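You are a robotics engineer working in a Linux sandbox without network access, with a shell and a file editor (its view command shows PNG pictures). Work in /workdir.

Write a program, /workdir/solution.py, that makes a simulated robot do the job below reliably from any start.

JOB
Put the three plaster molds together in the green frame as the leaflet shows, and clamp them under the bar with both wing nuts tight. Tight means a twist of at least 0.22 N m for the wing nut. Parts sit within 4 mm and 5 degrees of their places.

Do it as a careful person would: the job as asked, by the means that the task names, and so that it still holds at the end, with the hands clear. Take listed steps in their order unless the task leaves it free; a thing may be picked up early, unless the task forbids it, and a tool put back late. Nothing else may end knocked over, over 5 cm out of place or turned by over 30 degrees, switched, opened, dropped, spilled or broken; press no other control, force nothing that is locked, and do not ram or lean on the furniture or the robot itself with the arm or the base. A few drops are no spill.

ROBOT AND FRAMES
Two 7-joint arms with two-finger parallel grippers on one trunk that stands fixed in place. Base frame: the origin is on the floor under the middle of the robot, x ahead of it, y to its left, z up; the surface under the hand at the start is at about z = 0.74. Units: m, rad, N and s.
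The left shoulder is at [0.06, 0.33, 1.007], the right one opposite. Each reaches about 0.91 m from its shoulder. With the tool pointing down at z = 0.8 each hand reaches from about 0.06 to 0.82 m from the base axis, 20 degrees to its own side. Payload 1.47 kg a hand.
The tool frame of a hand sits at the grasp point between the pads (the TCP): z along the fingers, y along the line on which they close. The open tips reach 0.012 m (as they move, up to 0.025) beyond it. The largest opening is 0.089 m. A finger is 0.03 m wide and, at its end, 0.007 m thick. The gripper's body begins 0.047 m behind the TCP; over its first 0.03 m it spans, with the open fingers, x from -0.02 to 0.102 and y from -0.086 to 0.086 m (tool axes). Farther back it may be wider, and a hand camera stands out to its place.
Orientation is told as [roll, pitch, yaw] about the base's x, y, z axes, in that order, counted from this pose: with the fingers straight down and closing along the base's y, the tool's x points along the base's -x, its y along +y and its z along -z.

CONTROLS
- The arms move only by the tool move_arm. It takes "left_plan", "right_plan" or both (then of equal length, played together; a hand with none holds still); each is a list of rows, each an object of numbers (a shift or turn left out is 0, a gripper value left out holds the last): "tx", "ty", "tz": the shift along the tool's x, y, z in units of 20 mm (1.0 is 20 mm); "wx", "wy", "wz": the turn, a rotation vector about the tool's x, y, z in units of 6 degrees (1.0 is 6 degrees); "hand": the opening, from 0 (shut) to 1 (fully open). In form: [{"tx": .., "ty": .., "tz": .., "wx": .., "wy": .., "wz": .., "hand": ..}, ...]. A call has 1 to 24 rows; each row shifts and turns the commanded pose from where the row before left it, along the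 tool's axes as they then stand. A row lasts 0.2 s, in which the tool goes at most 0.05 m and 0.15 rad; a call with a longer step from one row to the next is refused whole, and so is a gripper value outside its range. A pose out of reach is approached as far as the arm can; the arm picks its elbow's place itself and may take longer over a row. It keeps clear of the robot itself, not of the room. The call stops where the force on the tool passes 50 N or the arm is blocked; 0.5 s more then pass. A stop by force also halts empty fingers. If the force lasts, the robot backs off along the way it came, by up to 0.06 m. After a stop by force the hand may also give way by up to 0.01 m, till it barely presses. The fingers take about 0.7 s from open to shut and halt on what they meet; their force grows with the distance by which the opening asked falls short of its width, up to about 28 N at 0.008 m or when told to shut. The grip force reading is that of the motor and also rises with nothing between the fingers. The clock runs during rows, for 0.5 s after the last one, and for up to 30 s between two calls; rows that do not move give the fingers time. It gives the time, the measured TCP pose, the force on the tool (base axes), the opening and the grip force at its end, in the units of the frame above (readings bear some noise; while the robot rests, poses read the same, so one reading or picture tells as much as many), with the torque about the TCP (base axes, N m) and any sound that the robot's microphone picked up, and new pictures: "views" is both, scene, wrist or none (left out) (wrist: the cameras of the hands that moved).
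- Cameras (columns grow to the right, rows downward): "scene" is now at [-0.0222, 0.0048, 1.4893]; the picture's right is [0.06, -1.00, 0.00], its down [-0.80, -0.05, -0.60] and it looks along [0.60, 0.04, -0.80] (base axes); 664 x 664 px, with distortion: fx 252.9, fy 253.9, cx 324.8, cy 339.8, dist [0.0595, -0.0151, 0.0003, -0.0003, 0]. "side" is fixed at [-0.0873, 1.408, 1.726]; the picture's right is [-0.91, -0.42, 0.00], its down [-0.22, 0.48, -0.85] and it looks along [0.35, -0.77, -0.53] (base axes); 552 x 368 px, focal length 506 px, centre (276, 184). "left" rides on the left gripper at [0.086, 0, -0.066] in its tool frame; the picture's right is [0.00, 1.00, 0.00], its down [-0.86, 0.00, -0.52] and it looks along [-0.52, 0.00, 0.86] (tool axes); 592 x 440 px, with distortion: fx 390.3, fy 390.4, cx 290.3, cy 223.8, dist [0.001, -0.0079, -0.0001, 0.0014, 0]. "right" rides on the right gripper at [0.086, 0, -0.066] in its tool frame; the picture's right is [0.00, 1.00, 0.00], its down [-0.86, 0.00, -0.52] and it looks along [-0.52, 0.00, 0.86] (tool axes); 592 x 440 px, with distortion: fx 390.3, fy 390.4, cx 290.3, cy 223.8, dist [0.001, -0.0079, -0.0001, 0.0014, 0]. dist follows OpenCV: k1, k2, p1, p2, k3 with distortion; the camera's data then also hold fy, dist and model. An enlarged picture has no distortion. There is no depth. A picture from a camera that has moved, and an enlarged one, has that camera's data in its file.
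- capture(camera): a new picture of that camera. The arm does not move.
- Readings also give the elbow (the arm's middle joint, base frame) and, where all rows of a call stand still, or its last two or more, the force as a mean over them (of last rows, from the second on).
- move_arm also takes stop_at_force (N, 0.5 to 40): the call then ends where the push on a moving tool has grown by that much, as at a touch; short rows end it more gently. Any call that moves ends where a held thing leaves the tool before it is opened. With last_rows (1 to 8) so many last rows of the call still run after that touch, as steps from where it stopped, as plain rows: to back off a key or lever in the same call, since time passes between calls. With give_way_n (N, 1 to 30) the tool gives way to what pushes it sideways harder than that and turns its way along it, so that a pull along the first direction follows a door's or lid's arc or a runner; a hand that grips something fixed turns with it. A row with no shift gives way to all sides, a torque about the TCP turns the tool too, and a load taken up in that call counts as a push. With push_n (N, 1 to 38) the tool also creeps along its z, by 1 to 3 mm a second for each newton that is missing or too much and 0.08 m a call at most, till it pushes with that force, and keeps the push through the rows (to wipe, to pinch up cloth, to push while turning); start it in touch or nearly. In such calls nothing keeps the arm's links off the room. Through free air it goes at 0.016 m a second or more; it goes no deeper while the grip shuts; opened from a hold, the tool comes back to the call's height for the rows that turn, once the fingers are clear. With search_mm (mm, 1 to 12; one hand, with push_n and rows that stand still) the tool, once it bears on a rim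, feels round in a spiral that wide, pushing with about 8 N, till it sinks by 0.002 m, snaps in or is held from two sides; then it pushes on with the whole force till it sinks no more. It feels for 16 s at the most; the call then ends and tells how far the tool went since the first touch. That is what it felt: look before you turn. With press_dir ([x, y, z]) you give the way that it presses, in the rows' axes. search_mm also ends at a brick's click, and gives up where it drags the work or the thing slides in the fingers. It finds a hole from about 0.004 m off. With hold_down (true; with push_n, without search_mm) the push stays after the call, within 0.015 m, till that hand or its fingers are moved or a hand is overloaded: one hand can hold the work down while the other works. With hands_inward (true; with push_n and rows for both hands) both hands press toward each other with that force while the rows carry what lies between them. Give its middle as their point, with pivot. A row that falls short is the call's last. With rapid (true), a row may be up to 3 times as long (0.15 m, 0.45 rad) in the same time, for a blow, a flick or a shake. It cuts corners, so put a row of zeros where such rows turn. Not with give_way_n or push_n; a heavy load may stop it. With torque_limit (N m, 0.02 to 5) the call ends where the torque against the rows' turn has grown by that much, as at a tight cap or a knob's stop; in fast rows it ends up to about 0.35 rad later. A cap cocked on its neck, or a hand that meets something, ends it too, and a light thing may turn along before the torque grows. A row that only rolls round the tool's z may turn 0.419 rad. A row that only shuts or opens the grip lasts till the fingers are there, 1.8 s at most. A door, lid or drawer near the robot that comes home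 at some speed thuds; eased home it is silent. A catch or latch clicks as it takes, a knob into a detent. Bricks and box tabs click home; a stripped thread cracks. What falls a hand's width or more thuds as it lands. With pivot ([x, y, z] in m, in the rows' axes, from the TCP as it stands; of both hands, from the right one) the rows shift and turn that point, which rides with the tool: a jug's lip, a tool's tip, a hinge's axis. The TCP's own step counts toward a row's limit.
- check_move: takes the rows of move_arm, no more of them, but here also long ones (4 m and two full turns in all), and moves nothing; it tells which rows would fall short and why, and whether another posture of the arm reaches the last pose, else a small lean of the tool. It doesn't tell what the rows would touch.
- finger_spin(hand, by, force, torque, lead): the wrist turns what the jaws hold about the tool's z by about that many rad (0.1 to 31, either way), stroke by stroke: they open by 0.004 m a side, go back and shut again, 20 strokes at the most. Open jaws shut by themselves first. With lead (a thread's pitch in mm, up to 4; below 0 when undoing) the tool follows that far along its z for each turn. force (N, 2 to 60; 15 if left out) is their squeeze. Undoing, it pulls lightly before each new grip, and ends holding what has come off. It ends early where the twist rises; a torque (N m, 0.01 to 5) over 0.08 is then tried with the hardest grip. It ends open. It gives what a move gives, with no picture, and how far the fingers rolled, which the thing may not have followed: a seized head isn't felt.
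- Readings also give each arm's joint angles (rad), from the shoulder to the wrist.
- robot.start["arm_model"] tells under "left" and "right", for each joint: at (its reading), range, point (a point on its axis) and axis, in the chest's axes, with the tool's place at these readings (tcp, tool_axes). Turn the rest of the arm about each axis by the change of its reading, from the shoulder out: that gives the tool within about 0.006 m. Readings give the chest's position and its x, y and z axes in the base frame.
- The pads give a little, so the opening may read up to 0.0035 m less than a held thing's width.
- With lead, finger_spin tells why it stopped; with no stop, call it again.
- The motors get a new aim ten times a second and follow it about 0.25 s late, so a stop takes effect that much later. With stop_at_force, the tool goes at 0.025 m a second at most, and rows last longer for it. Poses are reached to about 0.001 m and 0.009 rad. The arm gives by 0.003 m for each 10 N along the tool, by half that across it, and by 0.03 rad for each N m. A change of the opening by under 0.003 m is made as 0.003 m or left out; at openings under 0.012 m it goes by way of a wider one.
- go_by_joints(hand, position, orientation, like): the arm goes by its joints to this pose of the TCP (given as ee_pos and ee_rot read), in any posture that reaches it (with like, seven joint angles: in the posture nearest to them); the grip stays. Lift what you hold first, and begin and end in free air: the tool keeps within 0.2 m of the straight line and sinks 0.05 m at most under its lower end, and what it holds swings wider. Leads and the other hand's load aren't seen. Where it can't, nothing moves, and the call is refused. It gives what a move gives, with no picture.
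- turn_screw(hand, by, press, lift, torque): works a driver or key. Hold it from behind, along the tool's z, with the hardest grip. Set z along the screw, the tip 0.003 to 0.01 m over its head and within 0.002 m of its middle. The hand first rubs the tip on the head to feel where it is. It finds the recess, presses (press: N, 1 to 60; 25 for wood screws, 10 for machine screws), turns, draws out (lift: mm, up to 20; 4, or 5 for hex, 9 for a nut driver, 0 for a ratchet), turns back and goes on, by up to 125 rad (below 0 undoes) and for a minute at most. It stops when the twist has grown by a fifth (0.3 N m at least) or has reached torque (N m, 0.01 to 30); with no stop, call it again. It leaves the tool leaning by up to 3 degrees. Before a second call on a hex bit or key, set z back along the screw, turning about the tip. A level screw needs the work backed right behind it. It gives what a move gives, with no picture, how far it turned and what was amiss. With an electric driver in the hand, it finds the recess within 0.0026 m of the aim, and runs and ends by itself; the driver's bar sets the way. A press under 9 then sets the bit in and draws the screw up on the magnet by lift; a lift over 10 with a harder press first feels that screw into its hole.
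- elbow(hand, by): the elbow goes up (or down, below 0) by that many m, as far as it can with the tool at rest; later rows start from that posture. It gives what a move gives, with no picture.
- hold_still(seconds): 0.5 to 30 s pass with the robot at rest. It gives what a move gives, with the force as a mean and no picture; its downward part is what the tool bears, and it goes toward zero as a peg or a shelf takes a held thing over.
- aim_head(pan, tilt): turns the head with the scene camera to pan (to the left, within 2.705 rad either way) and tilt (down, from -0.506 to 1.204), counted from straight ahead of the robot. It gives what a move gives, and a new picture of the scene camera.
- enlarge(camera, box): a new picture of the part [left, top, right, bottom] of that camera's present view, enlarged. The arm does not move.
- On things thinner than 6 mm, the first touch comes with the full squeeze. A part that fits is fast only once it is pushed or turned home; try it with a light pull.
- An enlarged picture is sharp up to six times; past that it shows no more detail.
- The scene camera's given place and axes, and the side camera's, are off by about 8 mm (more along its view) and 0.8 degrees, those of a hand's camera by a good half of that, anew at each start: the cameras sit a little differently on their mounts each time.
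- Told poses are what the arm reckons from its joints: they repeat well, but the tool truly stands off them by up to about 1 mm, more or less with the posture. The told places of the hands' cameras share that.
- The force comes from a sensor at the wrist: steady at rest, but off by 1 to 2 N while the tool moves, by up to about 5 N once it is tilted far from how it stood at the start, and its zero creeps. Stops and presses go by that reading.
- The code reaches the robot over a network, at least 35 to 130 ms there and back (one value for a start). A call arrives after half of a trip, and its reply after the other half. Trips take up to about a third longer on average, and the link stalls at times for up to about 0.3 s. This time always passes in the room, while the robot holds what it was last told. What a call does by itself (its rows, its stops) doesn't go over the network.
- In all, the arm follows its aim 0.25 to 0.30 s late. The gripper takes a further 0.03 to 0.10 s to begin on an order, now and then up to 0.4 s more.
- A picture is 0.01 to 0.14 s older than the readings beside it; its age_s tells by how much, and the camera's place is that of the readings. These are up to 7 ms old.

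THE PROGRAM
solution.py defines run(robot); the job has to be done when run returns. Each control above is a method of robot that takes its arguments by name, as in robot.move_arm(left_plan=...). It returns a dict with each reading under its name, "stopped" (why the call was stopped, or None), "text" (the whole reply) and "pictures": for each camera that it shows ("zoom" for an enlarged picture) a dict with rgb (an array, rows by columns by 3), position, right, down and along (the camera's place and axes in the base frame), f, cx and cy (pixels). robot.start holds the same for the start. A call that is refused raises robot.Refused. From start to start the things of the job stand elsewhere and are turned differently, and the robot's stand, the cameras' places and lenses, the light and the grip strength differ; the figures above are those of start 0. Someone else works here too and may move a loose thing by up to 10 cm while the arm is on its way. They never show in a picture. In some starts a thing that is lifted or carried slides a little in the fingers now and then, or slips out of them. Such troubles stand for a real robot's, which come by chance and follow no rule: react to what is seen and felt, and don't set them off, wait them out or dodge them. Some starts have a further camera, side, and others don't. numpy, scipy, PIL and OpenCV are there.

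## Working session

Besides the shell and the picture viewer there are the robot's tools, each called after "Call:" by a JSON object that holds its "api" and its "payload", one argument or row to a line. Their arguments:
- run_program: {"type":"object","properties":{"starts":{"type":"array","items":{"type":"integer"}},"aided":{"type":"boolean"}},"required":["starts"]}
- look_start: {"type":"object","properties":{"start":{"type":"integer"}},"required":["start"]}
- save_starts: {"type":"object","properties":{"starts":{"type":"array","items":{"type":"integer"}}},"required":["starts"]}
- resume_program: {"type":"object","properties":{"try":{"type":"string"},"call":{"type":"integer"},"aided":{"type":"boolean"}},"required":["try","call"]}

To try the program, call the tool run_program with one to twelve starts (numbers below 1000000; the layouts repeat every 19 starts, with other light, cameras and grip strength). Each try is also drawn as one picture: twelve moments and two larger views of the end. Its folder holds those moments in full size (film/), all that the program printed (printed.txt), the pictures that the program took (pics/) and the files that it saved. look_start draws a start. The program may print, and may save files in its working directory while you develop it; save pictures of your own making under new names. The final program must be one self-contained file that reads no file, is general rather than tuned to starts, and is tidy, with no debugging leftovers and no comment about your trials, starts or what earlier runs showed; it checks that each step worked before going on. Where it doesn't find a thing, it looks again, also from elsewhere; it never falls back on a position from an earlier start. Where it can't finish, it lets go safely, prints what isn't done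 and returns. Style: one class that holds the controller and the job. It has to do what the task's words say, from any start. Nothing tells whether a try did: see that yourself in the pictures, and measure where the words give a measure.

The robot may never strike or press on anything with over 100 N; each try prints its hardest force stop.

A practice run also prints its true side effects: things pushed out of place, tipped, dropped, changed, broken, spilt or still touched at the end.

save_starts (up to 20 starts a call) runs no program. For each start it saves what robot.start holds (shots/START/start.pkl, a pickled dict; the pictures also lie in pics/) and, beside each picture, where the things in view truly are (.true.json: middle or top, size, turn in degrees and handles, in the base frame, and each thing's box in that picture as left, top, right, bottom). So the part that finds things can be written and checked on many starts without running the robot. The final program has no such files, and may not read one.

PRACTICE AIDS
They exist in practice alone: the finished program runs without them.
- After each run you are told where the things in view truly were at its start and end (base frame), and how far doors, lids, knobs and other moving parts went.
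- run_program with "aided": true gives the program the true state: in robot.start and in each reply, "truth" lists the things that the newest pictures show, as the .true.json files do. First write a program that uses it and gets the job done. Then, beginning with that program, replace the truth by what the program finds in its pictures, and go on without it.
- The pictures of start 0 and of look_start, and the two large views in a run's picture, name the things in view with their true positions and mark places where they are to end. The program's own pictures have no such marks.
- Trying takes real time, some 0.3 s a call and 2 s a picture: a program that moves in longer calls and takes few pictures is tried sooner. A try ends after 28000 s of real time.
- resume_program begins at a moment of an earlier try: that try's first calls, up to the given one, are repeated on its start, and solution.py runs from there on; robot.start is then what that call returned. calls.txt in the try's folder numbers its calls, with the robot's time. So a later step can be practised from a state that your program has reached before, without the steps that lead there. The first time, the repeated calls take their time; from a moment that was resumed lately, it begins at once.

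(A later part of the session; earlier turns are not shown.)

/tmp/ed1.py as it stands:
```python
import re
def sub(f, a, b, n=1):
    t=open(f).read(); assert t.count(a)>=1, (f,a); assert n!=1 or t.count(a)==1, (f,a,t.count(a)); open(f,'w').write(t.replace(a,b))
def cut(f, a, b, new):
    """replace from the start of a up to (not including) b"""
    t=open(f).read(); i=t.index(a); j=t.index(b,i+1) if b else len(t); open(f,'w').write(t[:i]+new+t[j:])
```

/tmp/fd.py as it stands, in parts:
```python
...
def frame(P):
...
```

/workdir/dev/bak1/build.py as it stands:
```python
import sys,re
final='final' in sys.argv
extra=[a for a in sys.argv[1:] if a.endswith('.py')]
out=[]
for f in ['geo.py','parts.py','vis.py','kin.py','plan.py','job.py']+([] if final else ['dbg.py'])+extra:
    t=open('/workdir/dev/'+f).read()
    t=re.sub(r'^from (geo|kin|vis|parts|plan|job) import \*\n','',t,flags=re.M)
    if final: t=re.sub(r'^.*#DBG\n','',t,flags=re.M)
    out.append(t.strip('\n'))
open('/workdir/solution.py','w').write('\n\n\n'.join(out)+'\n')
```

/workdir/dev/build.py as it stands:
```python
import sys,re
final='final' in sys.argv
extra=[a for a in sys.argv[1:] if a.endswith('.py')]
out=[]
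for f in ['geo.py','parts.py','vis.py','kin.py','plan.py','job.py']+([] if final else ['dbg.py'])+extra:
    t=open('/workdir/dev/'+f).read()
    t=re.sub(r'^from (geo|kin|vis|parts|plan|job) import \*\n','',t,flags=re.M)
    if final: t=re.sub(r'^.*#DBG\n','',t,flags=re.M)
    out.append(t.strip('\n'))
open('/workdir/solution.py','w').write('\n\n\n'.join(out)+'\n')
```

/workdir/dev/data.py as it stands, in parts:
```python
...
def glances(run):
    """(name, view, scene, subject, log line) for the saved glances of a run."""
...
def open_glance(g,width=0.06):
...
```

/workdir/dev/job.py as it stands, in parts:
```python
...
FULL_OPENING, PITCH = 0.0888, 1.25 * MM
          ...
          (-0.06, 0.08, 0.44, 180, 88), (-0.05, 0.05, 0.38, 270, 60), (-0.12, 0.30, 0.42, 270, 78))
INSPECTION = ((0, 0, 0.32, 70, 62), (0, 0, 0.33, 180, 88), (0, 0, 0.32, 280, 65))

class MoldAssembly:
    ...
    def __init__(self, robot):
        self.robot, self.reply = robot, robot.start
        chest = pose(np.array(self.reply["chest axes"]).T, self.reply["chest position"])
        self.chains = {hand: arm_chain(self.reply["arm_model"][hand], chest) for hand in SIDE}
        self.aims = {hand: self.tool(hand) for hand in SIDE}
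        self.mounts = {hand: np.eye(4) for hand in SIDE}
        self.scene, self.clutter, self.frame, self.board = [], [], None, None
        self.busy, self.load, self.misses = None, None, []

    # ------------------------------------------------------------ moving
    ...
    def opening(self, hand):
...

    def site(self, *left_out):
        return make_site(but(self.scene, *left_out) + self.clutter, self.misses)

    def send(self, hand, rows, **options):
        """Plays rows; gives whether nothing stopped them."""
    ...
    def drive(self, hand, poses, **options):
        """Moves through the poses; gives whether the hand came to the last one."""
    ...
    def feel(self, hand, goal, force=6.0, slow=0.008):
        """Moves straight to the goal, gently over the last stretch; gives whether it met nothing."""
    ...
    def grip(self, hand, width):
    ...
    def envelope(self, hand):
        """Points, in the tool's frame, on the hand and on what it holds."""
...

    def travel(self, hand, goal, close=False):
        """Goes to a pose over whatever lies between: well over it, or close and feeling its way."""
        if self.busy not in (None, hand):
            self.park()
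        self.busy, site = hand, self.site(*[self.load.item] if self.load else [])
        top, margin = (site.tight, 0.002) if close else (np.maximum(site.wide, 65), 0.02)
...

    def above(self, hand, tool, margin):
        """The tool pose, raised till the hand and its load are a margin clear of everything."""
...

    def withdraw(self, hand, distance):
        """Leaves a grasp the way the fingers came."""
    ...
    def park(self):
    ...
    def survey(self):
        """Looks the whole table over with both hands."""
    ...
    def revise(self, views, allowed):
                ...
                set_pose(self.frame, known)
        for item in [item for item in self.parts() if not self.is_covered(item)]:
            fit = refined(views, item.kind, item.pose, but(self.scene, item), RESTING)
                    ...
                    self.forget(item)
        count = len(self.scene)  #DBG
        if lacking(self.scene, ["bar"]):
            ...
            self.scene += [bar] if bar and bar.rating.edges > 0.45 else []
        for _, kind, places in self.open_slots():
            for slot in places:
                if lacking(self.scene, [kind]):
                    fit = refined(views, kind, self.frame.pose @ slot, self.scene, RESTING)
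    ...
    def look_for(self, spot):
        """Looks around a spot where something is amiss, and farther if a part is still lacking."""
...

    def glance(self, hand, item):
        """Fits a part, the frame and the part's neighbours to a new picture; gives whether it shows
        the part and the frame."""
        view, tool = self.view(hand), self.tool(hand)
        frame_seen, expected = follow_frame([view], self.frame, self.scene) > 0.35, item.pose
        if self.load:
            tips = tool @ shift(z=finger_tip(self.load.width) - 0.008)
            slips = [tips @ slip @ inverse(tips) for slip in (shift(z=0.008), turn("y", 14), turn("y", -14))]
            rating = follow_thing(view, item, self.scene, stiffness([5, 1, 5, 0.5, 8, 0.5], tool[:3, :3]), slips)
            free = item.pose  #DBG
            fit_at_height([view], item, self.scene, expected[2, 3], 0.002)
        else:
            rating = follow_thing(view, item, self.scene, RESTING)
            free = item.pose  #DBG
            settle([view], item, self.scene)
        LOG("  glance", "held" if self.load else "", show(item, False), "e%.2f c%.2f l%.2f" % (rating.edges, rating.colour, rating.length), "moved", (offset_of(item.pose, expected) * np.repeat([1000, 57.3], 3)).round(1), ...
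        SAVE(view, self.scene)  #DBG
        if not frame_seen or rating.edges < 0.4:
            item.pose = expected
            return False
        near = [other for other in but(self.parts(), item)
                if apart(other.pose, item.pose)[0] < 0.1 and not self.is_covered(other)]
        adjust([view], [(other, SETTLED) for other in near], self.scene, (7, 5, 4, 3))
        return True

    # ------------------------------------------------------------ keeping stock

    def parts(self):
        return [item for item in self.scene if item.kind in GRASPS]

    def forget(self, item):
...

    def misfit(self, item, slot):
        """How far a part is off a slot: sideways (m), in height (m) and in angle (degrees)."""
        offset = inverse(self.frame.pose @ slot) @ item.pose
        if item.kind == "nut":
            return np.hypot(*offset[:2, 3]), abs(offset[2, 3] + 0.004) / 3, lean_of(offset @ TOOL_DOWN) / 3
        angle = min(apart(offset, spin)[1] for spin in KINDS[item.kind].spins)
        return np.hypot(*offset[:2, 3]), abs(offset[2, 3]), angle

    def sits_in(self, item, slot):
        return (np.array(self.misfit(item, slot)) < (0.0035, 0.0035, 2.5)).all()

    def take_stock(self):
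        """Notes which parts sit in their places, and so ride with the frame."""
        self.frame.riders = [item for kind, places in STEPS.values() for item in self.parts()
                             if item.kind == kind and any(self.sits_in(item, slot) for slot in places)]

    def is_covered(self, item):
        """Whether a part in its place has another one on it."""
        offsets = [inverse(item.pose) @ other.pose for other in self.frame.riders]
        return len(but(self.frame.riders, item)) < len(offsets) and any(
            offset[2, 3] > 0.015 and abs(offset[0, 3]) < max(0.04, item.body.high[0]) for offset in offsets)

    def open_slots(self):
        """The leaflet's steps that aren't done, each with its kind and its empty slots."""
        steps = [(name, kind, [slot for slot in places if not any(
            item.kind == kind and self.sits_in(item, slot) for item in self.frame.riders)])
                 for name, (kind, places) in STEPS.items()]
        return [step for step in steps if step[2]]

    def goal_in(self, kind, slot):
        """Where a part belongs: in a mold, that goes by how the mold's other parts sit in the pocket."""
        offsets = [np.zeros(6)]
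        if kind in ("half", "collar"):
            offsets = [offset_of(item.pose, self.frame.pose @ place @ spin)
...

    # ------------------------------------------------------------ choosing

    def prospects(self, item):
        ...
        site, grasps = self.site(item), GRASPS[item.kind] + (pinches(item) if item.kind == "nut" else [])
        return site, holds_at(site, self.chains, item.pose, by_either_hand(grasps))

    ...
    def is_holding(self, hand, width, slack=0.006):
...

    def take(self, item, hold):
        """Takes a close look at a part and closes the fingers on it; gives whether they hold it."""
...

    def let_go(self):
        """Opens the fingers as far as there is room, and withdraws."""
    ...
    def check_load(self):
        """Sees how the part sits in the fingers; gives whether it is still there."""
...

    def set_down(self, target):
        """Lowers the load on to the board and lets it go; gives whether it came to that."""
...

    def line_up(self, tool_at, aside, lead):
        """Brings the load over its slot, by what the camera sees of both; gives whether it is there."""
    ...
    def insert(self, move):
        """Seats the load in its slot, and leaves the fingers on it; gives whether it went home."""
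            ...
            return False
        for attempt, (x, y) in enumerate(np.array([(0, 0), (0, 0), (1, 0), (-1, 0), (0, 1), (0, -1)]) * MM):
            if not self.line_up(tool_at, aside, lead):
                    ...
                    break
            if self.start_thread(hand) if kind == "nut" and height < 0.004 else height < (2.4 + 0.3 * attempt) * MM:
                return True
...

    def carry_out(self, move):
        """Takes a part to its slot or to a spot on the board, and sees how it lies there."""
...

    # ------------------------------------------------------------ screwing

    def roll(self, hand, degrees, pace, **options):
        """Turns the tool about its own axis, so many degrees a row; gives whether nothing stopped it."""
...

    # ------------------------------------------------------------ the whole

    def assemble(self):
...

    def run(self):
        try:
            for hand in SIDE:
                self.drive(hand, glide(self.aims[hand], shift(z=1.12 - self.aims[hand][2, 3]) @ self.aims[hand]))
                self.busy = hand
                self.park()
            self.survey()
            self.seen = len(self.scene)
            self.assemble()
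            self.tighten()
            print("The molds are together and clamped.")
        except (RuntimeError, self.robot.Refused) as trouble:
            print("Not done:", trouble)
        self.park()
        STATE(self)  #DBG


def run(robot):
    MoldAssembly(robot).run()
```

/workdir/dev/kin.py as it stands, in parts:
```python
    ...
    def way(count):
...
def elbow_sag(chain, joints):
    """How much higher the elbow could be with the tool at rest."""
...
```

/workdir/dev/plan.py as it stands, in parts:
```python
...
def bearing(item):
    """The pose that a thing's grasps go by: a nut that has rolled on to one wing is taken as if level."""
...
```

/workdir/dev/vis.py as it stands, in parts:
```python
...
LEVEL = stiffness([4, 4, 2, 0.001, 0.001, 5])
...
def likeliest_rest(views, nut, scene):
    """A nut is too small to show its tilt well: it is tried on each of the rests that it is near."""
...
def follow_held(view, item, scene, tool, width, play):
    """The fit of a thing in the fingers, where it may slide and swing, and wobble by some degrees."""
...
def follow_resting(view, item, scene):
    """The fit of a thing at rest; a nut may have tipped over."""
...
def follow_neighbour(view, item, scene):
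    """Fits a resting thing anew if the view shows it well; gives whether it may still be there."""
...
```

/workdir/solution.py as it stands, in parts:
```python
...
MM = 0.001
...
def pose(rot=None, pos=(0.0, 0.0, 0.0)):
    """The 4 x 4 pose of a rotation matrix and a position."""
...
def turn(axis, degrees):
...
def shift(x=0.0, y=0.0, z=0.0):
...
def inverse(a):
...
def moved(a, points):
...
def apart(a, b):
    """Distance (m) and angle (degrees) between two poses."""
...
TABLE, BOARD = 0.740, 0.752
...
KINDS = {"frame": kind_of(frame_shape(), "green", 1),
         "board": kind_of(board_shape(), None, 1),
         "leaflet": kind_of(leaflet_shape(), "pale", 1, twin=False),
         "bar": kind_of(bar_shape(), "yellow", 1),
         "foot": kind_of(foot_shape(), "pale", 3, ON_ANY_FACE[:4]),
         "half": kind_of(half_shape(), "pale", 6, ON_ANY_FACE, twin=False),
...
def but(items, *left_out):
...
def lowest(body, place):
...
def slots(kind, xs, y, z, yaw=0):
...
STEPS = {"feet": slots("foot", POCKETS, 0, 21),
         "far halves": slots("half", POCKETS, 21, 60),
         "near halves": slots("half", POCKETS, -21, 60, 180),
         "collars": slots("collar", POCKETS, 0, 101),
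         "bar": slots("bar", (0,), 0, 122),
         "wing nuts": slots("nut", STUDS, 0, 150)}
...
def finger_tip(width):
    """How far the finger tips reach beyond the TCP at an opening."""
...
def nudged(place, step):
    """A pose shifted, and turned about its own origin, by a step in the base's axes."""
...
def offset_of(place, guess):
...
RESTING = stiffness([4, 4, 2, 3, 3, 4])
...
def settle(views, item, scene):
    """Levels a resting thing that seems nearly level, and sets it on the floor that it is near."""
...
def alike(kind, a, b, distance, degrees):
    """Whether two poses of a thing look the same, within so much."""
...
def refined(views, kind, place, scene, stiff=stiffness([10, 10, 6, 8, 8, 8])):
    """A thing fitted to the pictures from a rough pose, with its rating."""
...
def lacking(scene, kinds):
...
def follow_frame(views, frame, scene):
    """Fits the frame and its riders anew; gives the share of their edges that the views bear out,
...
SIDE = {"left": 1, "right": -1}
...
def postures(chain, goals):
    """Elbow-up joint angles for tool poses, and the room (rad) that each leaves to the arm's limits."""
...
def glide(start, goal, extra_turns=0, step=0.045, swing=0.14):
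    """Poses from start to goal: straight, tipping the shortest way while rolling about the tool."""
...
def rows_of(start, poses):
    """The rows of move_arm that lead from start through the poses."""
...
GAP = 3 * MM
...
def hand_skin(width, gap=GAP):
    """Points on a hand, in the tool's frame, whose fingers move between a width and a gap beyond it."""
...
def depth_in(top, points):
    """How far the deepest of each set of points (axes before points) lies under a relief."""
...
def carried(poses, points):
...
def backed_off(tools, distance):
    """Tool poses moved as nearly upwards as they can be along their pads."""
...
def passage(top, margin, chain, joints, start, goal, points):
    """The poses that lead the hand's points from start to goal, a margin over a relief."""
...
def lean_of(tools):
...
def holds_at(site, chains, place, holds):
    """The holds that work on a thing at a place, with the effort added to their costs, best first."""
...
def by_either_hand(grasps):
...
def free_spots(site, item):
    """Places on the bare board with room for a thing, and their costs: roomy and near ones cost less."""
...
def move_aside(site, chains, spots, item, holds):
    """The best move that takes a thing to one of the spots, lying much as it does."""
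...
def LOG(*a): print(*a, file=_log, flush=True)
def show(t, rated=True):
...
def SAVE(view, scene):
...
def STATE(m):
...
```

View /workdir/runs/015_start2/film.png

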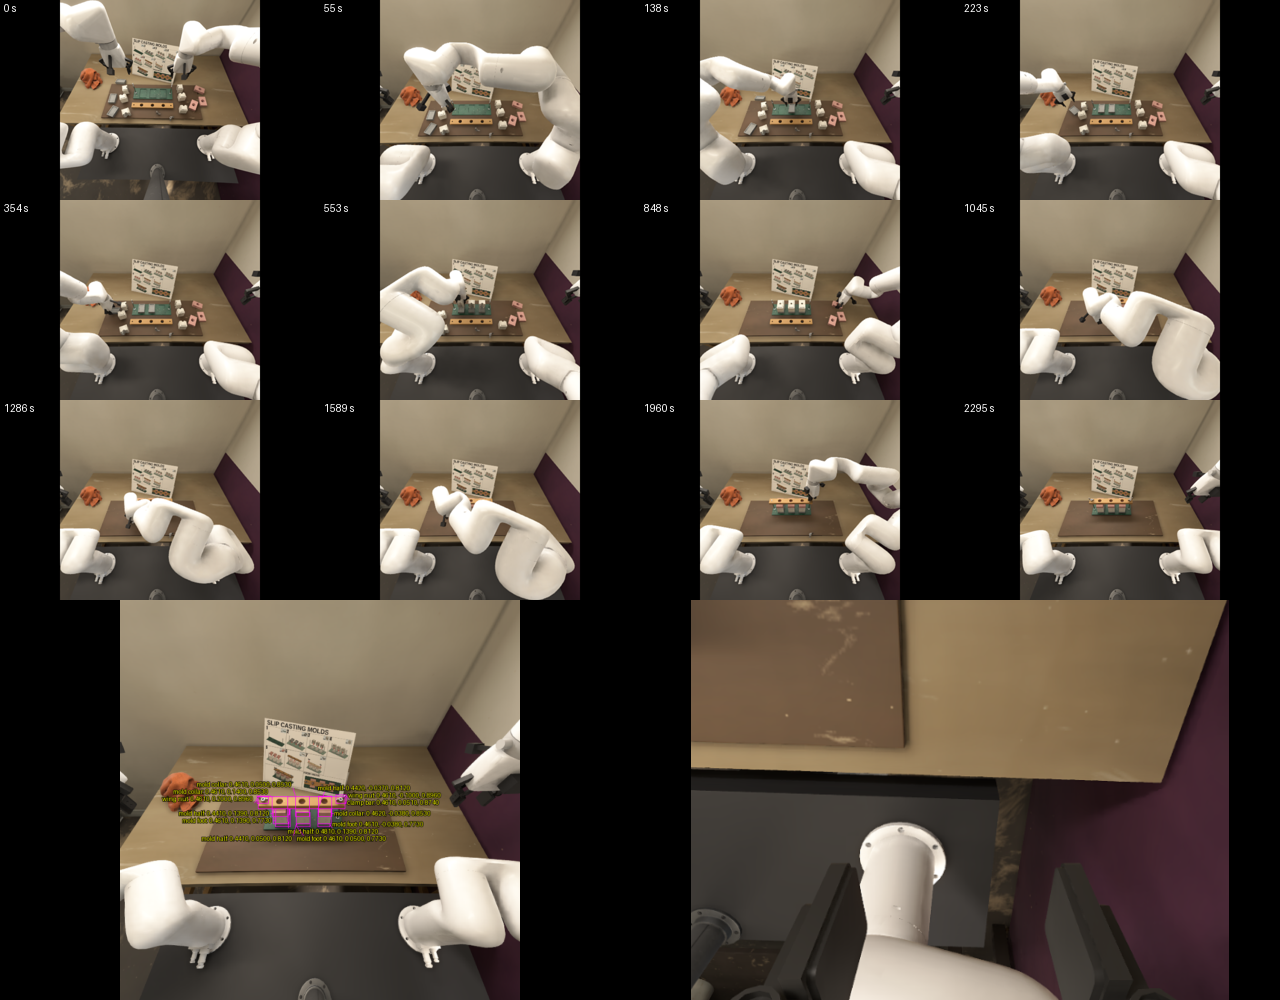

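```bash
cd /workdir/dev; cat > /tmp/e.py <<'EOF'
exec(open('/tmp/ed1.py').read())
J='job.py'
sub(J,'''        self.busy, self.load, self.misses = None, None, []
''','''        self.busy, self.load, self.misses, self.seen = None, None, [], 0
''')
sub(J,'''    def site(self, *left_out):''','''    def joints(self, hand):
        return np.array(self.reply[hand + "_joint angles"])

    def site(self, *left_out):''')
cut(J,'    def travel(','    def above(','''    def raise_elbow(self, hand):
        """Keeps the elbow up, clear of the walls and in the posture that moves are planned for."""
        sag = elbow_sag(self.chains[hand], self.joints(hand))
        if sag > 0.006:
            before = self.joints(hand), self.tool(hand), self.reply["t"], self.reply[hand + "_elbow"]  #DBG
            self.reply = self.robot.elbow(hand=hand, by=float(sag + 0.02))
            LOG("  elbow", hand, round(sag, 3), round(elbow_sag(self.chains[hand], self.joints(hand)), 3), np.degrees(before[0]).round(), np.degrees(self.joints(hand)).round(), np.round(before[3], 2), np.round(apart(before[1], self.tool(hand)), 4), round(self.reply["t"] - before[2], 1), self.reply["stopped"])  #DBG

    def travel(self, hand, goal, close=False):
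        """Goes to a pose over whatever lies between: well over it, or close and feeling its way."""
        if self.busy not in (None, hand):
            self.park()
        self.busy, site = hand, self.site(*[self.load.item] if self.load else [])
        top, margin = (site.tight, 0.002) if close else (np.maximum(site.wide, 65), 0.02)
        for _ in range(2):
            poses = passage(top, margin, self.chains[hand], self.joints(hand), self.aims[hand], goal,
                            self.envelope(hand))
            arrived = self.drive(hand, poses, **{"stop_at_force": 8} if close else {})
            if self.reply["stopped"]:
                break
            if not close:
                self.raise_elbow(hand)
            if arrived:
                return True
            LOG("  short", np.degrees(self.joints(hand)).round(), np.degrees(postures(self.chains[hand], goal[None])[0][0]).round(), goal[:3, 3].round(3), goal[:3, 2].round(2), self.reply["text"][:300].replace("\\n", " "))  #DBG
        return False

''')
cut(J,'        for item in [item for item in self.parts() if not self.is_covered(item)]:','        count = len(self.scene)','''        for item in [item for item in self.parts() if not self.is_fast(item)]:
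            others = but(self.scene, item)
            fit = refined(views, item.kind, item.pose, others, RESTING)
            if item.kind == "nut":
                fit = refined(views, "nut", likeliest_rest(views, fit, others), others, LEVEL, (3,))
            if fit.rating.length > 5 * item.body.radius:
                LOG("  revise", show(fit))  #DBG
                item.pose = fit.pose
                settle(views, item, self.scene)
                if fit.rating.edges < (0.42 if fit.rating.colour > 0.3 and item.kind != "nut" else 0.55):
                    self.forget(item)
''')
sub(J,'''        for _, kind, places in self.open_slots():
            for slot in places:
                if lacking(self.scene, [kind]):''','''        for _, kind, places in self.open_slots():
            for slot in places:
                if lacking(self.scene, [kind]):''')
cut(J,'    def glance(','    # ------------------------------------------------------------ keeping stock','''    def glance(self, hand, item):
        """Fits a part, and what is near it, to a new picture; gives whether that shows them as expected."""
        view, expected = self.view(hand), item.pose
        by_frame = (np.abs(moved(inverse(self.frame.pose), item.pose[:3, 3])[:2]) < (0.27, 0.16)).all()
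        frame_seen = not by_frame or follow_frame([view], self.frame, self.scene) > 0.42
        if self.is_fast(item):
            fit = refined([view], item.kind, item.pose, but(self.scene, item), RESTING)
            fit.dz = 0.0  #DBG
        elif self.load:
            fit = follow_held(view, item, self.scene, self.tool(hand), self.load.width, self.load.play)
        else:
            fit = follow_resting(view, item, self.scene)
        LOG("  glance", "held" if self.load else "", show(fit, False), "e%.2f c%.2f l%.2f" % (fit.rating.edges, fit.rating.colour, fit.rating.length), "moved", (offset_of(fit.pose, expected) * np.repeat([1000, 57.3], 3)).round(1), "dz", round(1000 * fit.dz, 1))  #DBG
        seen = frame_seen and fit.rating.edges > (0.5 if item.kind == "nut" else 0.4)
        if seen and not self.is_fast(item):
            item.pose = fit.pose
        for other in but(self.parts(), item):
            if seen and apart(other.pose, item.pose)[0] < 0.1 and not self.is_fast(other):
                seen = follow_neighbour(view, other, self.scene) or other.slot is None
        SAVE(view, self.scene)  #DBG
        return seen

    def review(self, hand, item):
        """Steps back from a part and sees how it lies."""
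        if not (self.travel(hand, self.above(hand, self.aims[hand] @ shift(z=-0.03), 0.01))
                and self.glance(hand, item)):
            self.look_for(item.pose[:3, 3])
        self.take_stock()

''')
cut(J,'    def misfit(','    # ------------------------------------------------------------ choosing','''    def misfit(self, item, slot):
        """How far a part is off a slot: sideways (m), in height (m) and in angle (degrees)."""
        offset = inverse(self.frame.pose @ slot) @ item.pose
        return np.hypot(*offset[:2, 3]), abs(offset[2, 3]), min(apart(offset, s)[1] for s in KINDS[item.kind].spins)

    def take_stock(self):
        """Notes which parts sit in their slots, and so ride with the frame. Nuts are noted when screwed on."""
        for item in self.parts():
            if item.kind != "nut":
                item.slot = next((slot for kind, places in STEPS.values() for slot in places if kind == item.kind
                                  and (np.array(self.misfit(item, slot)) < (0.004, 0.003, 4.0)).all()), None)
        self.frame.riders = [item for item in self.parts() if item.slot is not None]

    def is_fast(self, item):
        """Whether a part can't have left its slot: it is screwed on, or has another one on it."""
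        return item.slot is not None and (item.kind == "nut" or any(
            other.slot[2, 3] > item.slot[2, 3] and abs(other.slot[0, 3] - item.slot[0, 3]) < max(
                item.body.high[0], other.body.high[0]) for other in self.frame.riders))

    def open_slots(self):
        """The leaflet's steps that aren't done, each with its kind and its empty slots."""
        steps = [(name, kind, but(places, *[item.slot for item in self.frame.riders]))
                 for name, (kind, places) in STEPS.items()]
        return [step for step in steps if step[2]]

    def goal_in(self, kind, slot):
        """Where a part belongs: in a mold, that goes by how the mold's other parts sit in the pocket."""
        offsets = [offset_of(item.pose, self.frame.pose @ item.slot @ spin) for item in self.frame.riders
                   for spin in KINDS[item.kind].spins if kind in ("half", "collar") and item.slot[0, 3] == slot[0, 3]
                   and apart(item.pose, self.frame.pose @ item.slot @ spin)[1] < 90]
        return nudged(self.frame.pose @ slot, np.mean(offsets or [np.zeros(6)], axis=0) * (1, 1, 0, 0, 0, 1))

''')
sub(J,'return site, holds_at(site, self.chains, item.pose, by_either_hand(grasps))','return site, holds_at(site, self.chains, bearing(item), by_either_hand(grasps))')
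cut(J,'    def take(self','    def let_go(','''    def approach(self, item, hold):
        """Brings the open fingers near a part and takes a close look; gives whether it is there."""
        self.grip(hold.hand, hold.width + 0.014)
        return (self.travel(hold.hand, self.above(hold.hand, bearing(item) @ hold.tool @ shift(z=-0.085), 0.01))
                and self.glance(hold.hand, item))

    def take(self, item, hold):
        """Closes the fingers on a part, from the floor up if it lies low; gives whether they hold it."""
        hand, site, tool = hold.hand, self.site(item), bearing(item) @ hold.tool
        depths = {gap: depth_in(site.tight, carried(tool, hand_skin(hold.width, gap))) for gap in (0.007, 0.005, GAP)}
        LOG("  depths", [round(1000 * float(v), 1) for v in depths.values()])  #DBG
        if depths[GAP] > 0.002:
            return False
        gap = next(gap for gap, depth in depths.items() if depth < depths[GAP] + MM or depth < -0.003)
        if gap < 0.007:
            self.grip(hand, hold.width + 2 * gap)
        if not self.travel(hand, backed_off(tool, 0.04), close=True):
            return False
        if depths[GAP] > -0.005 and not hold.final:
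            self.feel(hand, backed_off(tool, depths[GAP] - 0.003), 3.0, 0.014)
            growth = (finger_tip(hold.width) - finger_tip(hold.width + 2 * gap)) * -tool[2, 2]
            LOG("  floor at", round(1000 * (self.tool(hand)[2, 3] - tool[2, 3]), 1), round(growth * 1000, 1))  #DBG
            self.drive(hand, [backed_off(self.aims[hand], growth)])
        else:
            self.feel(hand, tool)
        if apart(self.tool(hand), tool)[0] < 0.007 and self.tool(hand)[2, 3] < tool[2, 3] + 0.004:
            self.grip(hand, 0.0)
            error = (inverse(tool) @ self.tool(hand))[:3, 3]
            LOG("  width", self.opening(hand), round(hold.width, 4), (1000 * error).round(1))  #DBG
            if self.is_holding(hand, hold.width, 0.004 + 0.006 * hold.rough):
                self.load = Record(item=item, hand=hand, seat=shift(-error[0], 0, -error[2]) @ inverse(hold.tool),
                                   width=round(self.opening(hand), 3), play=0.5 if hold.final else 6.0)
                return True
            self.grip(hand, hold.width + 2 * gap)
        self.withdraw(hand, 0.06)
        return False

''')
cut(J,'    def set_down(','    def line_up(','''    def present_hold(self):
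        return Record(hand=self.load.hand, tool=inverse(self.load.seat), width=self.load.width, cost=0.0)

    def set_down(self, move):
        """Lowers the load on to the board and lets it go; gives whether it came to that. If the part
        doesn't sit in the fingers as planned, the move is planned anew."""
        load, hand = self.load, self.load.hand
        for fresh in (False, True):
            tool = move.target @ move.hold.tool
            if not (self.travel(hand, self.above(hand, shift(z=0.025) @ tool, 0.012))
                    and self.is_holding(hand, load.width)):
                return False
            self.check_load()
            as_planned = alike(load.item.kind, load.seat, inverse(move.hold.tool), 0.005, 7)
            better = not (as_planned or fresh) and move.by(self.present_hold())
            if not better:
                break
            move = better
            LOG("  anew", round(move.cost, 1), move.target[:3, 3].round(3), round(lean_of(move.target @ move.hold.tool)))  #DBG
        self.feel(hand, shift(z=BOARD - 0.006 - lowest(load.item.body, tool @ load.seat)) @ tool, 3.0, 0.018)
        LOG("  down at", (1000 * (self.tool(hand) @ self.load.seat - move.target)[:3, 3]).round(1))  #DBG
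        self.let_go()
        load.item.pose = move.rest if as_planned else load.item.pose
        return True

    def put_aside(self):
        """Sets the load down on a free spot; gives whether it came to that."""
        load, site = self.load, self.site(self.load.item)
        if not self.is_holding(load.hand, load.width):
            return False
        load.item.pose = self.tool(load.hand) @ load.seat
        move = move_aside(site, self.chains, free_spots(site, load.item), load.item, [self.present_hold()])
        LOG("  aside", move and move.target[:3, 3].round(3))  #DBG
        return move is not None and self.set_down(move)

''')
sub(J,'''enumerate(np.array([(0, 0), (0, 0), (1, 0), (-1, 0), (0, 1), (0, -1)]) * MM):''','''enumerate(RETRIES):''')
sub(J,'''height < (2.4 + 0.3 * attempt) * MM:''','''height < (2.4 + 0.15 * attempt) * MM:''')
sub(J,'''INSPECTION = (''','''RETRIES = np.array([(0, 0), (0, 0), (1, 0), (-1, 0), (0, 1), (0, -1), (2, 0), (-2, 0)]) * MM
INSPECTION = (''')
cut(J,'    def carry_out(','    # ------------------------------------------------------------ screwing','''    def deliver(self, move):
        """Takes the load to its slot or to its spot on the board, and leaves it; gives whether it got there."""
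        hand, item = self.load.hand, move.item
        if not self.drive(hand, glide(self.aims[hand], shift(z=0.015) @ self.aims[hand], step=0.005)):
            return False
        if not move.final:
            return self.set_down(move)
        if not self.insert(move) or (item.kind == "nut" and not self.run_down(hand)):
            return False
        if item.kind == "nut":
            item.slot, item.hold, self.load.seat = move.slot, move.hold, inverse(move.hold.tool)
        self.misses = []
        self.let_go()
        return True

    def carry_out(self, move):
        """Makes a move and sees how the part then lies; where something is amiss, it looks around."""
        hand, item, known = move.hold.hand, move.item, move.item.pose
        LOG("MOVE", show(item, False), hand, "final" if move.final else "park", round(move.cost, 1), "w", round(move.hold.width, 4), "rough" * move.hold.rough, "lean", round(lean_of(item.pose @ move.hold.tool)), round(lean_of(move.target @ move.hold.tool)), "to", move.target[:3, 3].round(3), "t", self.reply["t"])  #DBG
        if not self.approach(item, move.hold):
            self.misses.append(bearing(item) @ move.hold.tool)
            self.look_for(item.pose[:3, 3])
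        elif not alike(item.kind, known, item.pose, 0.012, 12):
            self.take_stock()
        elif not self.take(item, move.hold):
            self.misses.append(bearing(item) @ move.hold.tool)
            self.review(hand, item)
        elif self.deliver(move):
            self.review(hand, item)
            if move.final and item.kind != "nut": LOG("  misfit", (np.array(self.misfit(item, move.slot)) * (1000, 1000, 1)).round(1))  #DBG
        else:
            self.misses.append(move.target @ move.hold.tool)
            if self.put_aside():
                self.review(hand, item)
                self.look_for(move.target[:3, 3])
            else:
                spot = self.tool(hand)[:3, 3]
                self.get_rid_of_load()
                self.forget(item)
                self.look_for(spot)

    def get_rid_of_load(self):
        """Lowers what may still be in the fingers until it rests, and lets it go."""
        hand = self.load.hand
        if self.is_holding(hand, self.load.width):
            self.feel(hand, shift(z=TABLE - self.aims[hand][2, 3]) @ self.aims[hand], 4.0)
            self.let_go()
        else:
            self.load = None
            self.withdraw(hand, 0.06)

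''')
cut(J,'    def roll(self','    # ------------------------------------------------------------ the whole','''    def roll(self, hand, degrees, pace, pitch=0.0, **options):
        """Turns the tool about its own axis, so many degrees a row; gives whether nothing stopped it."""
        start = self.aims[hand]
        poses = [start @ turn("z", a) @ shift(z=pitch * a / 360)
                 for a in np.linspace(0, degrees, int(abs(degrees) / pace) + 2)[1:]]
        if not self.send(hand, rows_of(start, poses), **options):
            return False
        self.aims[hand] = poses[-1]
        return True

    def stroke_left(self, hand):
        """How far (degrees) the wrist can still turn a nut clockwise."""
        return 150 - np.degrees(self.chains[hand].sense * self.joints(hand)[6])

    def start_thread(self, hand):
        """Turns a nut on to its stud under a light push; gives whether it then bears a pull."""
        self.roll(hand, 180, 12, push_n=4)
        self.aims[hand] = start = self.tool(hand)
        caught = not self.feel(hand, shift(z=0.004) @ start, 3.0) and self.is_holding(hand, self.load.width)
        LOG("  thread", caught, (1000 * (self.tool(hand) - start)[:3, 3]).round(1), round(self.stroke_left(hand)))  #DBG
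        if caught:
            self.drive(hand, [start])
        else:
            self.roll(hand, -180, 20)
        return caught

    def regrip(self, hand, degrees=-180):
        """Lets go of a nut's wings and takes them again half a turn off; gives whether it has them."""
        self.grip(hand, 0.058)
        self.roll(hand, degrees, 23)
        self.grip(hand, 0.0)
        LOG("  regrip", self.opening(hand), np.round(self.reply[hand + "_contact_force"], 1), np.round(self.reply[hand + "_ft_torque"], 3), self.tool(hand)[:3, 3].round(4))  #DBG
        return self.is_holding(hand, self.load.width)

    def run_down(self, hand):
        """Screws a started nut down to a little over the bar; gives whether it stayed on its stud."""
        for _ in range(8):
            if not self.regrip(hand):
                return False
            if not self.roll(hand, 180, 20, PITCH, torque_limit=0.15):
                break
        return True

    def twist(self, hand, zero, torque, most):
        """Turns the nut in the fingers, by so many degrees at most, until it resists with the torque;
        gives the degrees that it went."""
        turned, pace = 0.0, 8 if torque < 0.11 else 3
        while turned < most:
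            if self.stroke_left(hand) < 12 * pace and not self.regrip(hand):
                break
            start, wanting = self.tool(hand), torque - (self.reply[hand + "_ft_torque"][2] - zero)
            free = wanting > 0.02 and self.roll(hand, 11 * pace, pace, PITCH, torque_limit=float(min(wanting, torque)))
            turned += apart(start, self.tool(hand))[1]
            LOG("  twist", torque, round(turned, 1), "wanting", round(wanting, 3), "now", round(self.reply[hand + "_ft_torque"][2] - zero, 3), self.opening(hand), np.round(self.reply[hand + "_contact_force"], 1), round(self.stroke_left(hand)))  #DBG
            if not free:
                return turned
        raise RuntimeError("a wing nut doesn't get tight")

    def draw_down(self, nut, torque, most):
        """Takes a nut on its stud by the wings and twists it; gives the degrees that it went."""
        hand = nut.hold.hand
        holds = [Record(**dict(vars(nut.hold), tool=spin @ nut.hold.tool)) for spin in KINDS["nut"].spins]
        angles = postures(self.chains[hand], np.array([nut.pose @ hold.tool for hold in holds]))[0][:, 6]
        hold = holds[np.abs(self.chains[hand].sense * angles + 0.6).argmin()]
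        LOG("DRAW", show(nut, False), hand, torque, "t", self.reply["t"])  #DBG
        for _ in range(3):
            if self.approach(nut, hold):
                zero = self.reply[hand + "_ft_torque"][2]
                if self.take(nut, hold):
                    break
            self.look_for(nut.pose[:3, 3])
        else:
            raise RuntimeError("a wing nut can't be taken on its stud")
        turned = self.twist(hand, zero, torque, most)
        if torque < 0.11:
            if self.stroke_left(hand) > 120:
                self.regrip(hand, 180)
            self.roll(hand, -180, 20, PITCH)
        self.load.seat = inverse(hold.tool)
        self.let_go()
        return turned

    def tighten(self):
        """Draws the nuts down in turns, so that the bar stays level, until neither gives any more."""
        second, first = sorted((item for item in self.parts() if item.kind == "nut"),
                               key=lambda nut: nut.hold.hand != self.busy)
        self.draw_down(second, 0.1, 3000)
        self.draw_down(first, 0.12, 3000)
        self.draw_down(second, 0.2, 400)
        self.draw_down(first, 0.32, 200)
        for nut in (second, first) * 2:
            if self.draw_down(nut, 0.32, 200) < 8 and nut is first:
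                break

''')
cut(J,'    def run(self):','def run(robot):','''    def run(self):
        try:
            for hand in SIDE:
                self.drive(hand, glide(self.aims[hand], shift(z=1.12 - self.aims[hand][2, 3]) @ self.aims[hand]))
                self.busy = hand
                self.park()
            self.survey()
            self.seen = len(self.scene)
            self.assemble()
            self.tighten()
            print("The molds are together and clamped.")
        except (RuntimeError, self.robot.Refused) as trouble:
            steps = [name for name, _, _ in self.open_slots()] if self.frame else list(STEPS)
            print("Stopped, as %s. Not done: %s." % (trouble, ", ".join(steps + ["tightening"])))
            if self.load:
                self.get_rid_of_load()
        self.park()
        STATE(self)  #DBG


''')
EOF
python /tmp/e.py; python build.py; cd ..; python -c "
import ast; ast.parse(open('solution.py').read())"; python -m pyflakes solution.py 2>&1 | head; grep -n "is_covered\|sits_in\|fit_at_height\|SETTLED" solution.py
```

```text
python3.13: No module named pyflakes
```

```bash
cd /workdir/dev; cat > /tmp/e.py <<'EOF'
exec(open('/tmp/ed1.py').read())
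J='job.py'
sub(J,'''            if self.stroke_left(hand) > 120:
                self.regrip(hand, 180)
            self.roll(hand, -180, 20, PITCH)''','''            if self.stroke_left(hand) > 165:
                self.regrip(hand, 180)
            self.roll(hand, -150, 20, PITCH)''')
sub(J,'torque_limit=float(min(wanting, torque))','torque_limit=float(wanting)')
EOF
python /tmp/e.py; python build.py; cat > /tmp/c.py <<'EOF'
from data import *
# regression of the survey on saved pictures, and of nut glances
import ast,builtins
src=open('/workdir/solution.py').read()
tree=ast.parse(src); names={n.id for n in ast.walk(tree) if isinstance(n,ast.Name) and isinstance(n.ctx,ast.Load)}
defs={n.id for n in ast.walk(tree) if isinstance(n,ast.Name) and not isinstance(n.ctx,ast.Load)}|{n.name for n in ast.walk(tree) if isinstance(n,(ast.FunctionDef,ast.ClassDef))}|{a.arg for n in ast.walk(tree) if isinstance(n,ast.arguments) for a in n.args+n.kwonlyargs+[x for x in (n.vararg,n.kwarg) if x]}|{(a.asname or a.name) for n in ast.walk(tree) if isinstance(n,(ast.Import,ast.ImportFrom)) for a in n.names}|set(dir(builtins))
print('undefined',names-defs)
for run in ('015_start2','015_start3'):
    for n,g in glances('/workdir/runs/'+run).items():
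        if 'held' in g.line or g.th[g.subject][0]!='nut': continue
        v,sc,it=open_glance(g,0.06)
        if it.pose[2,3]>0.85: continue
        t0=time.time(); f=follow_resting(v,it,sc); u=f.pose[2,:3]
        print(n,'%.2f %.0f/%.0f d%.0f %.1fs'%(f.rating.edges,np.degrees(np.arccos(u[2].clip(-1,1))),np.degrees(np.arcsin(u[0])),1000*apart(f.pose,it.pose)[0],time.time()-t0),end=' | ')
    print()
EOF
./py /tmp/c.py
```

```text
undefined {'trouble'}
g082 0.90 119/-0 d0 0.2s | g084 0.69 97/12 d3 0.1s | g085 0.67 119/-0 d1 0.1s | g087 0.71 97/11 d4 1.0s | g088 0.67 119/-0 d1 0.2s | g090 0.72 119/-0 d1 0.2s | g091 0.91 119/-0 d0 0.1s | g093 0.88 119/-0 d0 0.2s | g094 0.91 119/-0 d0 0.2s | g096 0.71 97/-11 d2 0.2s | g097 0.74 97/-11 d1 0.2s | g099 0.76 119/0 d0 0.2s | g100 0.90 119/-0 d0 0.2s | g102 0.72 97/-11 d2 0.2s | g103 0.75 97/-11 d1 0.2s | g105 0.66 119/-0 d0 0.2s | g106 0.73 97/-11 d2 0.2s | g108 0.62 105/-5 d7 1.3s | g109 0.75 97/-11 d1 0.2s | g111 0.75 119/-0 d1 0.2s | g112 0.91 119/-0 d0 0.2s | g114 0.70 97/-11 d2 0.2s | g115 0.74 97/-11 d1 0.2s | g117 0.65 97/-11 d3 0.2s | g118 0.74 97/-11 d2 0.2s | g120 0.58 95/-3 d14 1.3s | g121 0.72 97/-11 d2 0.2s | g123 0.67 97/11 d2 0.2s | g124 0.69 119/-0 d1 0.2s | g126 0.61 97/10 d7 1.3s | g127 0.71 97/11 d4 0.2s | g129 0.71 97/11 d2 0.2s | g130 0.70 97/11 d2 0.2s | g132 0.77 119/-0 d0 0.2s | g133 0.94 122/-2 d0 0.2s | g135 0.67 97/11 d3 0.2s | g136 0.70 97/11 d2 0.2s | g138 0.63 97/11 d3 0.2s | g139 0.69 97/11 d2 0.2s | g141 0.69 97/11 d4 0.4s | g142 0.76 97/11 d2 0.2s | g144 0.68 0/-0 d4 1.2s | g145 0.79 0/0 d3 0.2s | g147 0.79 0/-0 d0 0.2s | g148 0.84 0/-0 d0 0.2s | g151 0.78 141/17 d0 0.2s | g153 0.83 97/12 d11 0.4s | g154 0.76 101/11 d19 0.4s | g155 0.72 97/11 d0 0.2s | g156 0.78 119/0 d0 0.2s | g158 0.79 119/0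 d0 0.2s | g159 0.93 119/-0 d0 0.2s | g161 0.84 0/-0 d0 0.1s | g162 0.81 0/-0 d0 0.2s | 
g070 0.91 119/-0 d0 0.2s | g072 0.63 97/11 d2 0.2s | g073 0.70 97/12 d0 0.2s | g075 0.71 97/12 d1 0.2s | g076 0.68 97/11 d1 0.2s | g078 0.64 97/11 d2 0.1s | g079 0.93 119/0 d1 0.1s | g081 0.63 119/0 d0 0.1s | g082 0.77 97/11 d1 0.2s | g084 0.76 97/11 d2 0.1s | g085 0.76 97/11 d1 0.1s | g086 0.94 119/-0 d0 0.2s | g088 0.70 119/0 d0 0.1s | g089 0.75 119/0 d0 0.2s | g091 0.77 97/-11 d4 0.2s | g092 0.78 97/-11 d3 0.1s | g094 0.69 97/-11 d2 0.1s | g095 0.73 97/-11 d1 0.1s | g097 0.73 97/-11 d3 0.1s | g098 0.77 97/-11 d1 0.1s | g100 0.83 122/0 d0 0.1s | g101 0.92 119/-0 d0 0.1s | g103 0.75 97/-11 d2 0.2s | g104 0.81 97/-11 d1 0.2s | g106 0.67 97/-11 d3 0.1s | g107 0.68 119/-0 d0 0.1s | g109 0.63 97/11 d3 0.1s | g110 0.92 119/-0 d0 0.1s | g112 0.72 97/-11 d2 0.1s | g113 0.75 97/-11 d1 0.1s | g115 0.82 119/-0 d0 0.1s | g116 0.91 119/-0 d0 0.1s | g118 0.91 119/0 d0 0.1s | g119 0.92 119/-0 d0 0.2s | g121 0.72 97/-11 d2 0.1s | g122 0.77 97/-11 d1 0.2s | g124 0.71 97/-11 d3 0.1s | g125 0.79 97/-11 d1 0.1s | g127 0.72 97/-11 d3 0.1s | g128 0.74 97/-11 d1 0.1s | g130 0.72 97/-11 d3 0.1s | g131 0.79 97/-11 d1 0.1s | g133 0.71 97/-11 d3 0.1s | g134 0.75 97/-11 d1 0.1s | g136 0.66 119/-0 d0 0.1s | g137 0.76 97/-11 d1 0.1s | g138 0.73 101/-11 d0 0.1s | g139 0.82 0/-0 d0 0.1s | g144 0.74 97/11 d0 0.1s | g145 0.76 101/11 d0 0.1s | g146 0.80 102/-10 d0 0.1s | g147 0.78 0/0 d0 0.1s | 
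```

Call:
{"api": "run_program", "payload": {
  "starts": [2,3]
}}

```text
start 2: the program ran to its end; ended at 1740 s after 770 calls; force stops 1, the hardest at 63 N; side effects: none; picture: runs/016_start2/film.png
truly, at the start (base frame, m): mold foot middle [0.59, 0.357, 0.757], turned 177.0 degrees; mold half middle [0.476, 0.284, 0.785], turned 14.0 degrees; mold half middle [0.497, -0.18, 0.785], turned -175.0 degrees; mold collar middle [0.506, -0.36, 0.761], turned 160.0 degrees; mold foot middle [0.4, 0.385, 0.763], turned -90.0 degrees; mold half middle [0.39, 0.286, 0.785], turned 109.0 degrees; mold half middle [0.413, -0.19, 0.785], turned 102.0 degrees; mold collar middle [0.391, -0.367, 0.752], turned 90.0 degrees; mold foot middle [0.283, 0.354, 0.763], turned -111.0 degrees; mold half middle [0.264, 0.242, 0.785], turned -68.0 degrees; mold half middle [0.301, -0.19, 0.785], turned 90.0 degrees; mold collar middle [0.348, -0.282, 0.764], turned -115.0 degrees; clamp bar middle [0.34, 0.05, 0.761], turned -90.0 degrees; wing nut middle [0.236, -0.101, 0.757], turned -44.0 degrees; wing nut middle [0.277, 0.003, 0.759], turned 47.0 degrees; mold frame middle [0.46, 0.05, 0.821], turned -90.0 degrees
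truly, at the end (base frame, m): mold foot middle [0.461, 0.138, 0.773], turned 90.0 degrees; mold half middle [0.481, 0.137, 0.812], turned -90.0 degrees; mold half middle [0.482, 0.05, 0.812], turned -90.0 degrees; mold collar middle [0.462, -0.038, 0.852], turned -90.0 degrees; mold foot middle [0.461, 0.051, 0.773], turned -90.0 degrees; mold half middle [0.442, 0.137, 0.812], turned 90.0 degrees; mold half middle [0.482, -0.038, 0.812], turned -90.0 degrees; mold collar middle [0.462, 0.137, 0.852], turned -90.0 degrees; mold foot middle [0.461, -0.038, 0.773], turned 90.0 degrees; mold half middle [0.442, -0.038, 0.812], turned 90.0 degrees; mold half middle [0.442, 0.05, 0.812], turned 90.0 degrees; mold collar middle [0.462, 0.051, 0.852], turned 90.0 degrees; clamp bar middle [0.461, 0.051, 0.873], turned -90.0 degrees; wing nut middle [0.461, -0.1, 0.894], turned -40.0 degrees; wing nut middle [0.46, 0.2, 0.894], turned -128.0 degrees
The molds are together and clamped.

start 3: the program ran to its end; ended at 2016 s after 911 calls; force stops 0; side effects: none; picture: runs/016_start3/film.png
truly, at the start (base frame, m): mold foot middle [0.571, 0.326, 0.762], turned -110.0 degrees; mold half middle [0.472, 0.249, 0.785], turned 170.0 degrees; mold half middle [0.61, -0.312, 0.766], turned -105.0 degrees; mold collar middle [0.398, -0.433, 0.758], turned 129.0 degrees; mold foot middle [0.409, 0.326, 0.763], turned 77.0 degrees; mold half middle [0.399, 0.24, 0.785], turned -90.0 degrees; mold half middle [0.423, -0.214, 0.785], turned 170.0 degrees; mold collar middle [0.548, -0.359, 0.764], turned -55.0 degrees; mold foot middle [0.276, 0.369, 0.763], turned -67.0 degrees; mold half middle [0.313, 0.239, 0.785], turned -10.0 degrees;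 mold half middle [0.279, -0.233, 0.785], turned 82.0 degrees; mold collar middle [0.3, -0.428, 0.758], turned -178.0 degrees; clamp bar middle [0.34, 0.0, 0.761], turned -90.0 degrees; wing nut middle [0.265, -0.017, 0.759], turned 152.0 degrees; wing nut middle [0.252, 0.041, 0.759], turned 135.0 degrees; mold frame middle [0.46, 0.0, 0.821], turned -90.0 degrees
truly, at the end (base frame, m): mold foot middle [0.461, 0.087, 0.773], turned -90.0 degrees; mold half middle [0.481, -0.001, 0.812], turned -90.0 degrees; mold half middle [0.442, -0.088, 0.812], turned 90.0 degrees; mold collar middle [0.462, -0.088, 0.852], turned 90.0 degrees; mold foot middle [0.461, -0.001, 0.773], turned 90.0 degrees; mold half middle [0.481, 0.087, 0.812], turned -90.0 degrees; mold half middle [0.482, -0.088, 0.812], turned -90.0 degrees; mold collar middle [0.461, 0.087, 0.852], turned 90.0 degrees; mold foot middle [0.461, -0.088, 0.773], turned -90.0 degrees; mold half middle [0.441, 0.087, 0.812], turned 90.0 degrees; mold half middle [0.442, -0.001, 0.812], turned 90.0 degrees; mold collar middle [0.462, -0.001, 0.852], turned 90.0 degrees; clamp bar middle [0.46, 0.001, 0.873], turned -90.0 degrees; wing nut middle [0.461, -0.15, 0.894], turned -170.0 degrees; wing nut middle [0.46, 0.15, 0.894], turned -53.0 degrees
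Stopped, as a wing nut can't be taken on its stud. Not done: tightening.
```

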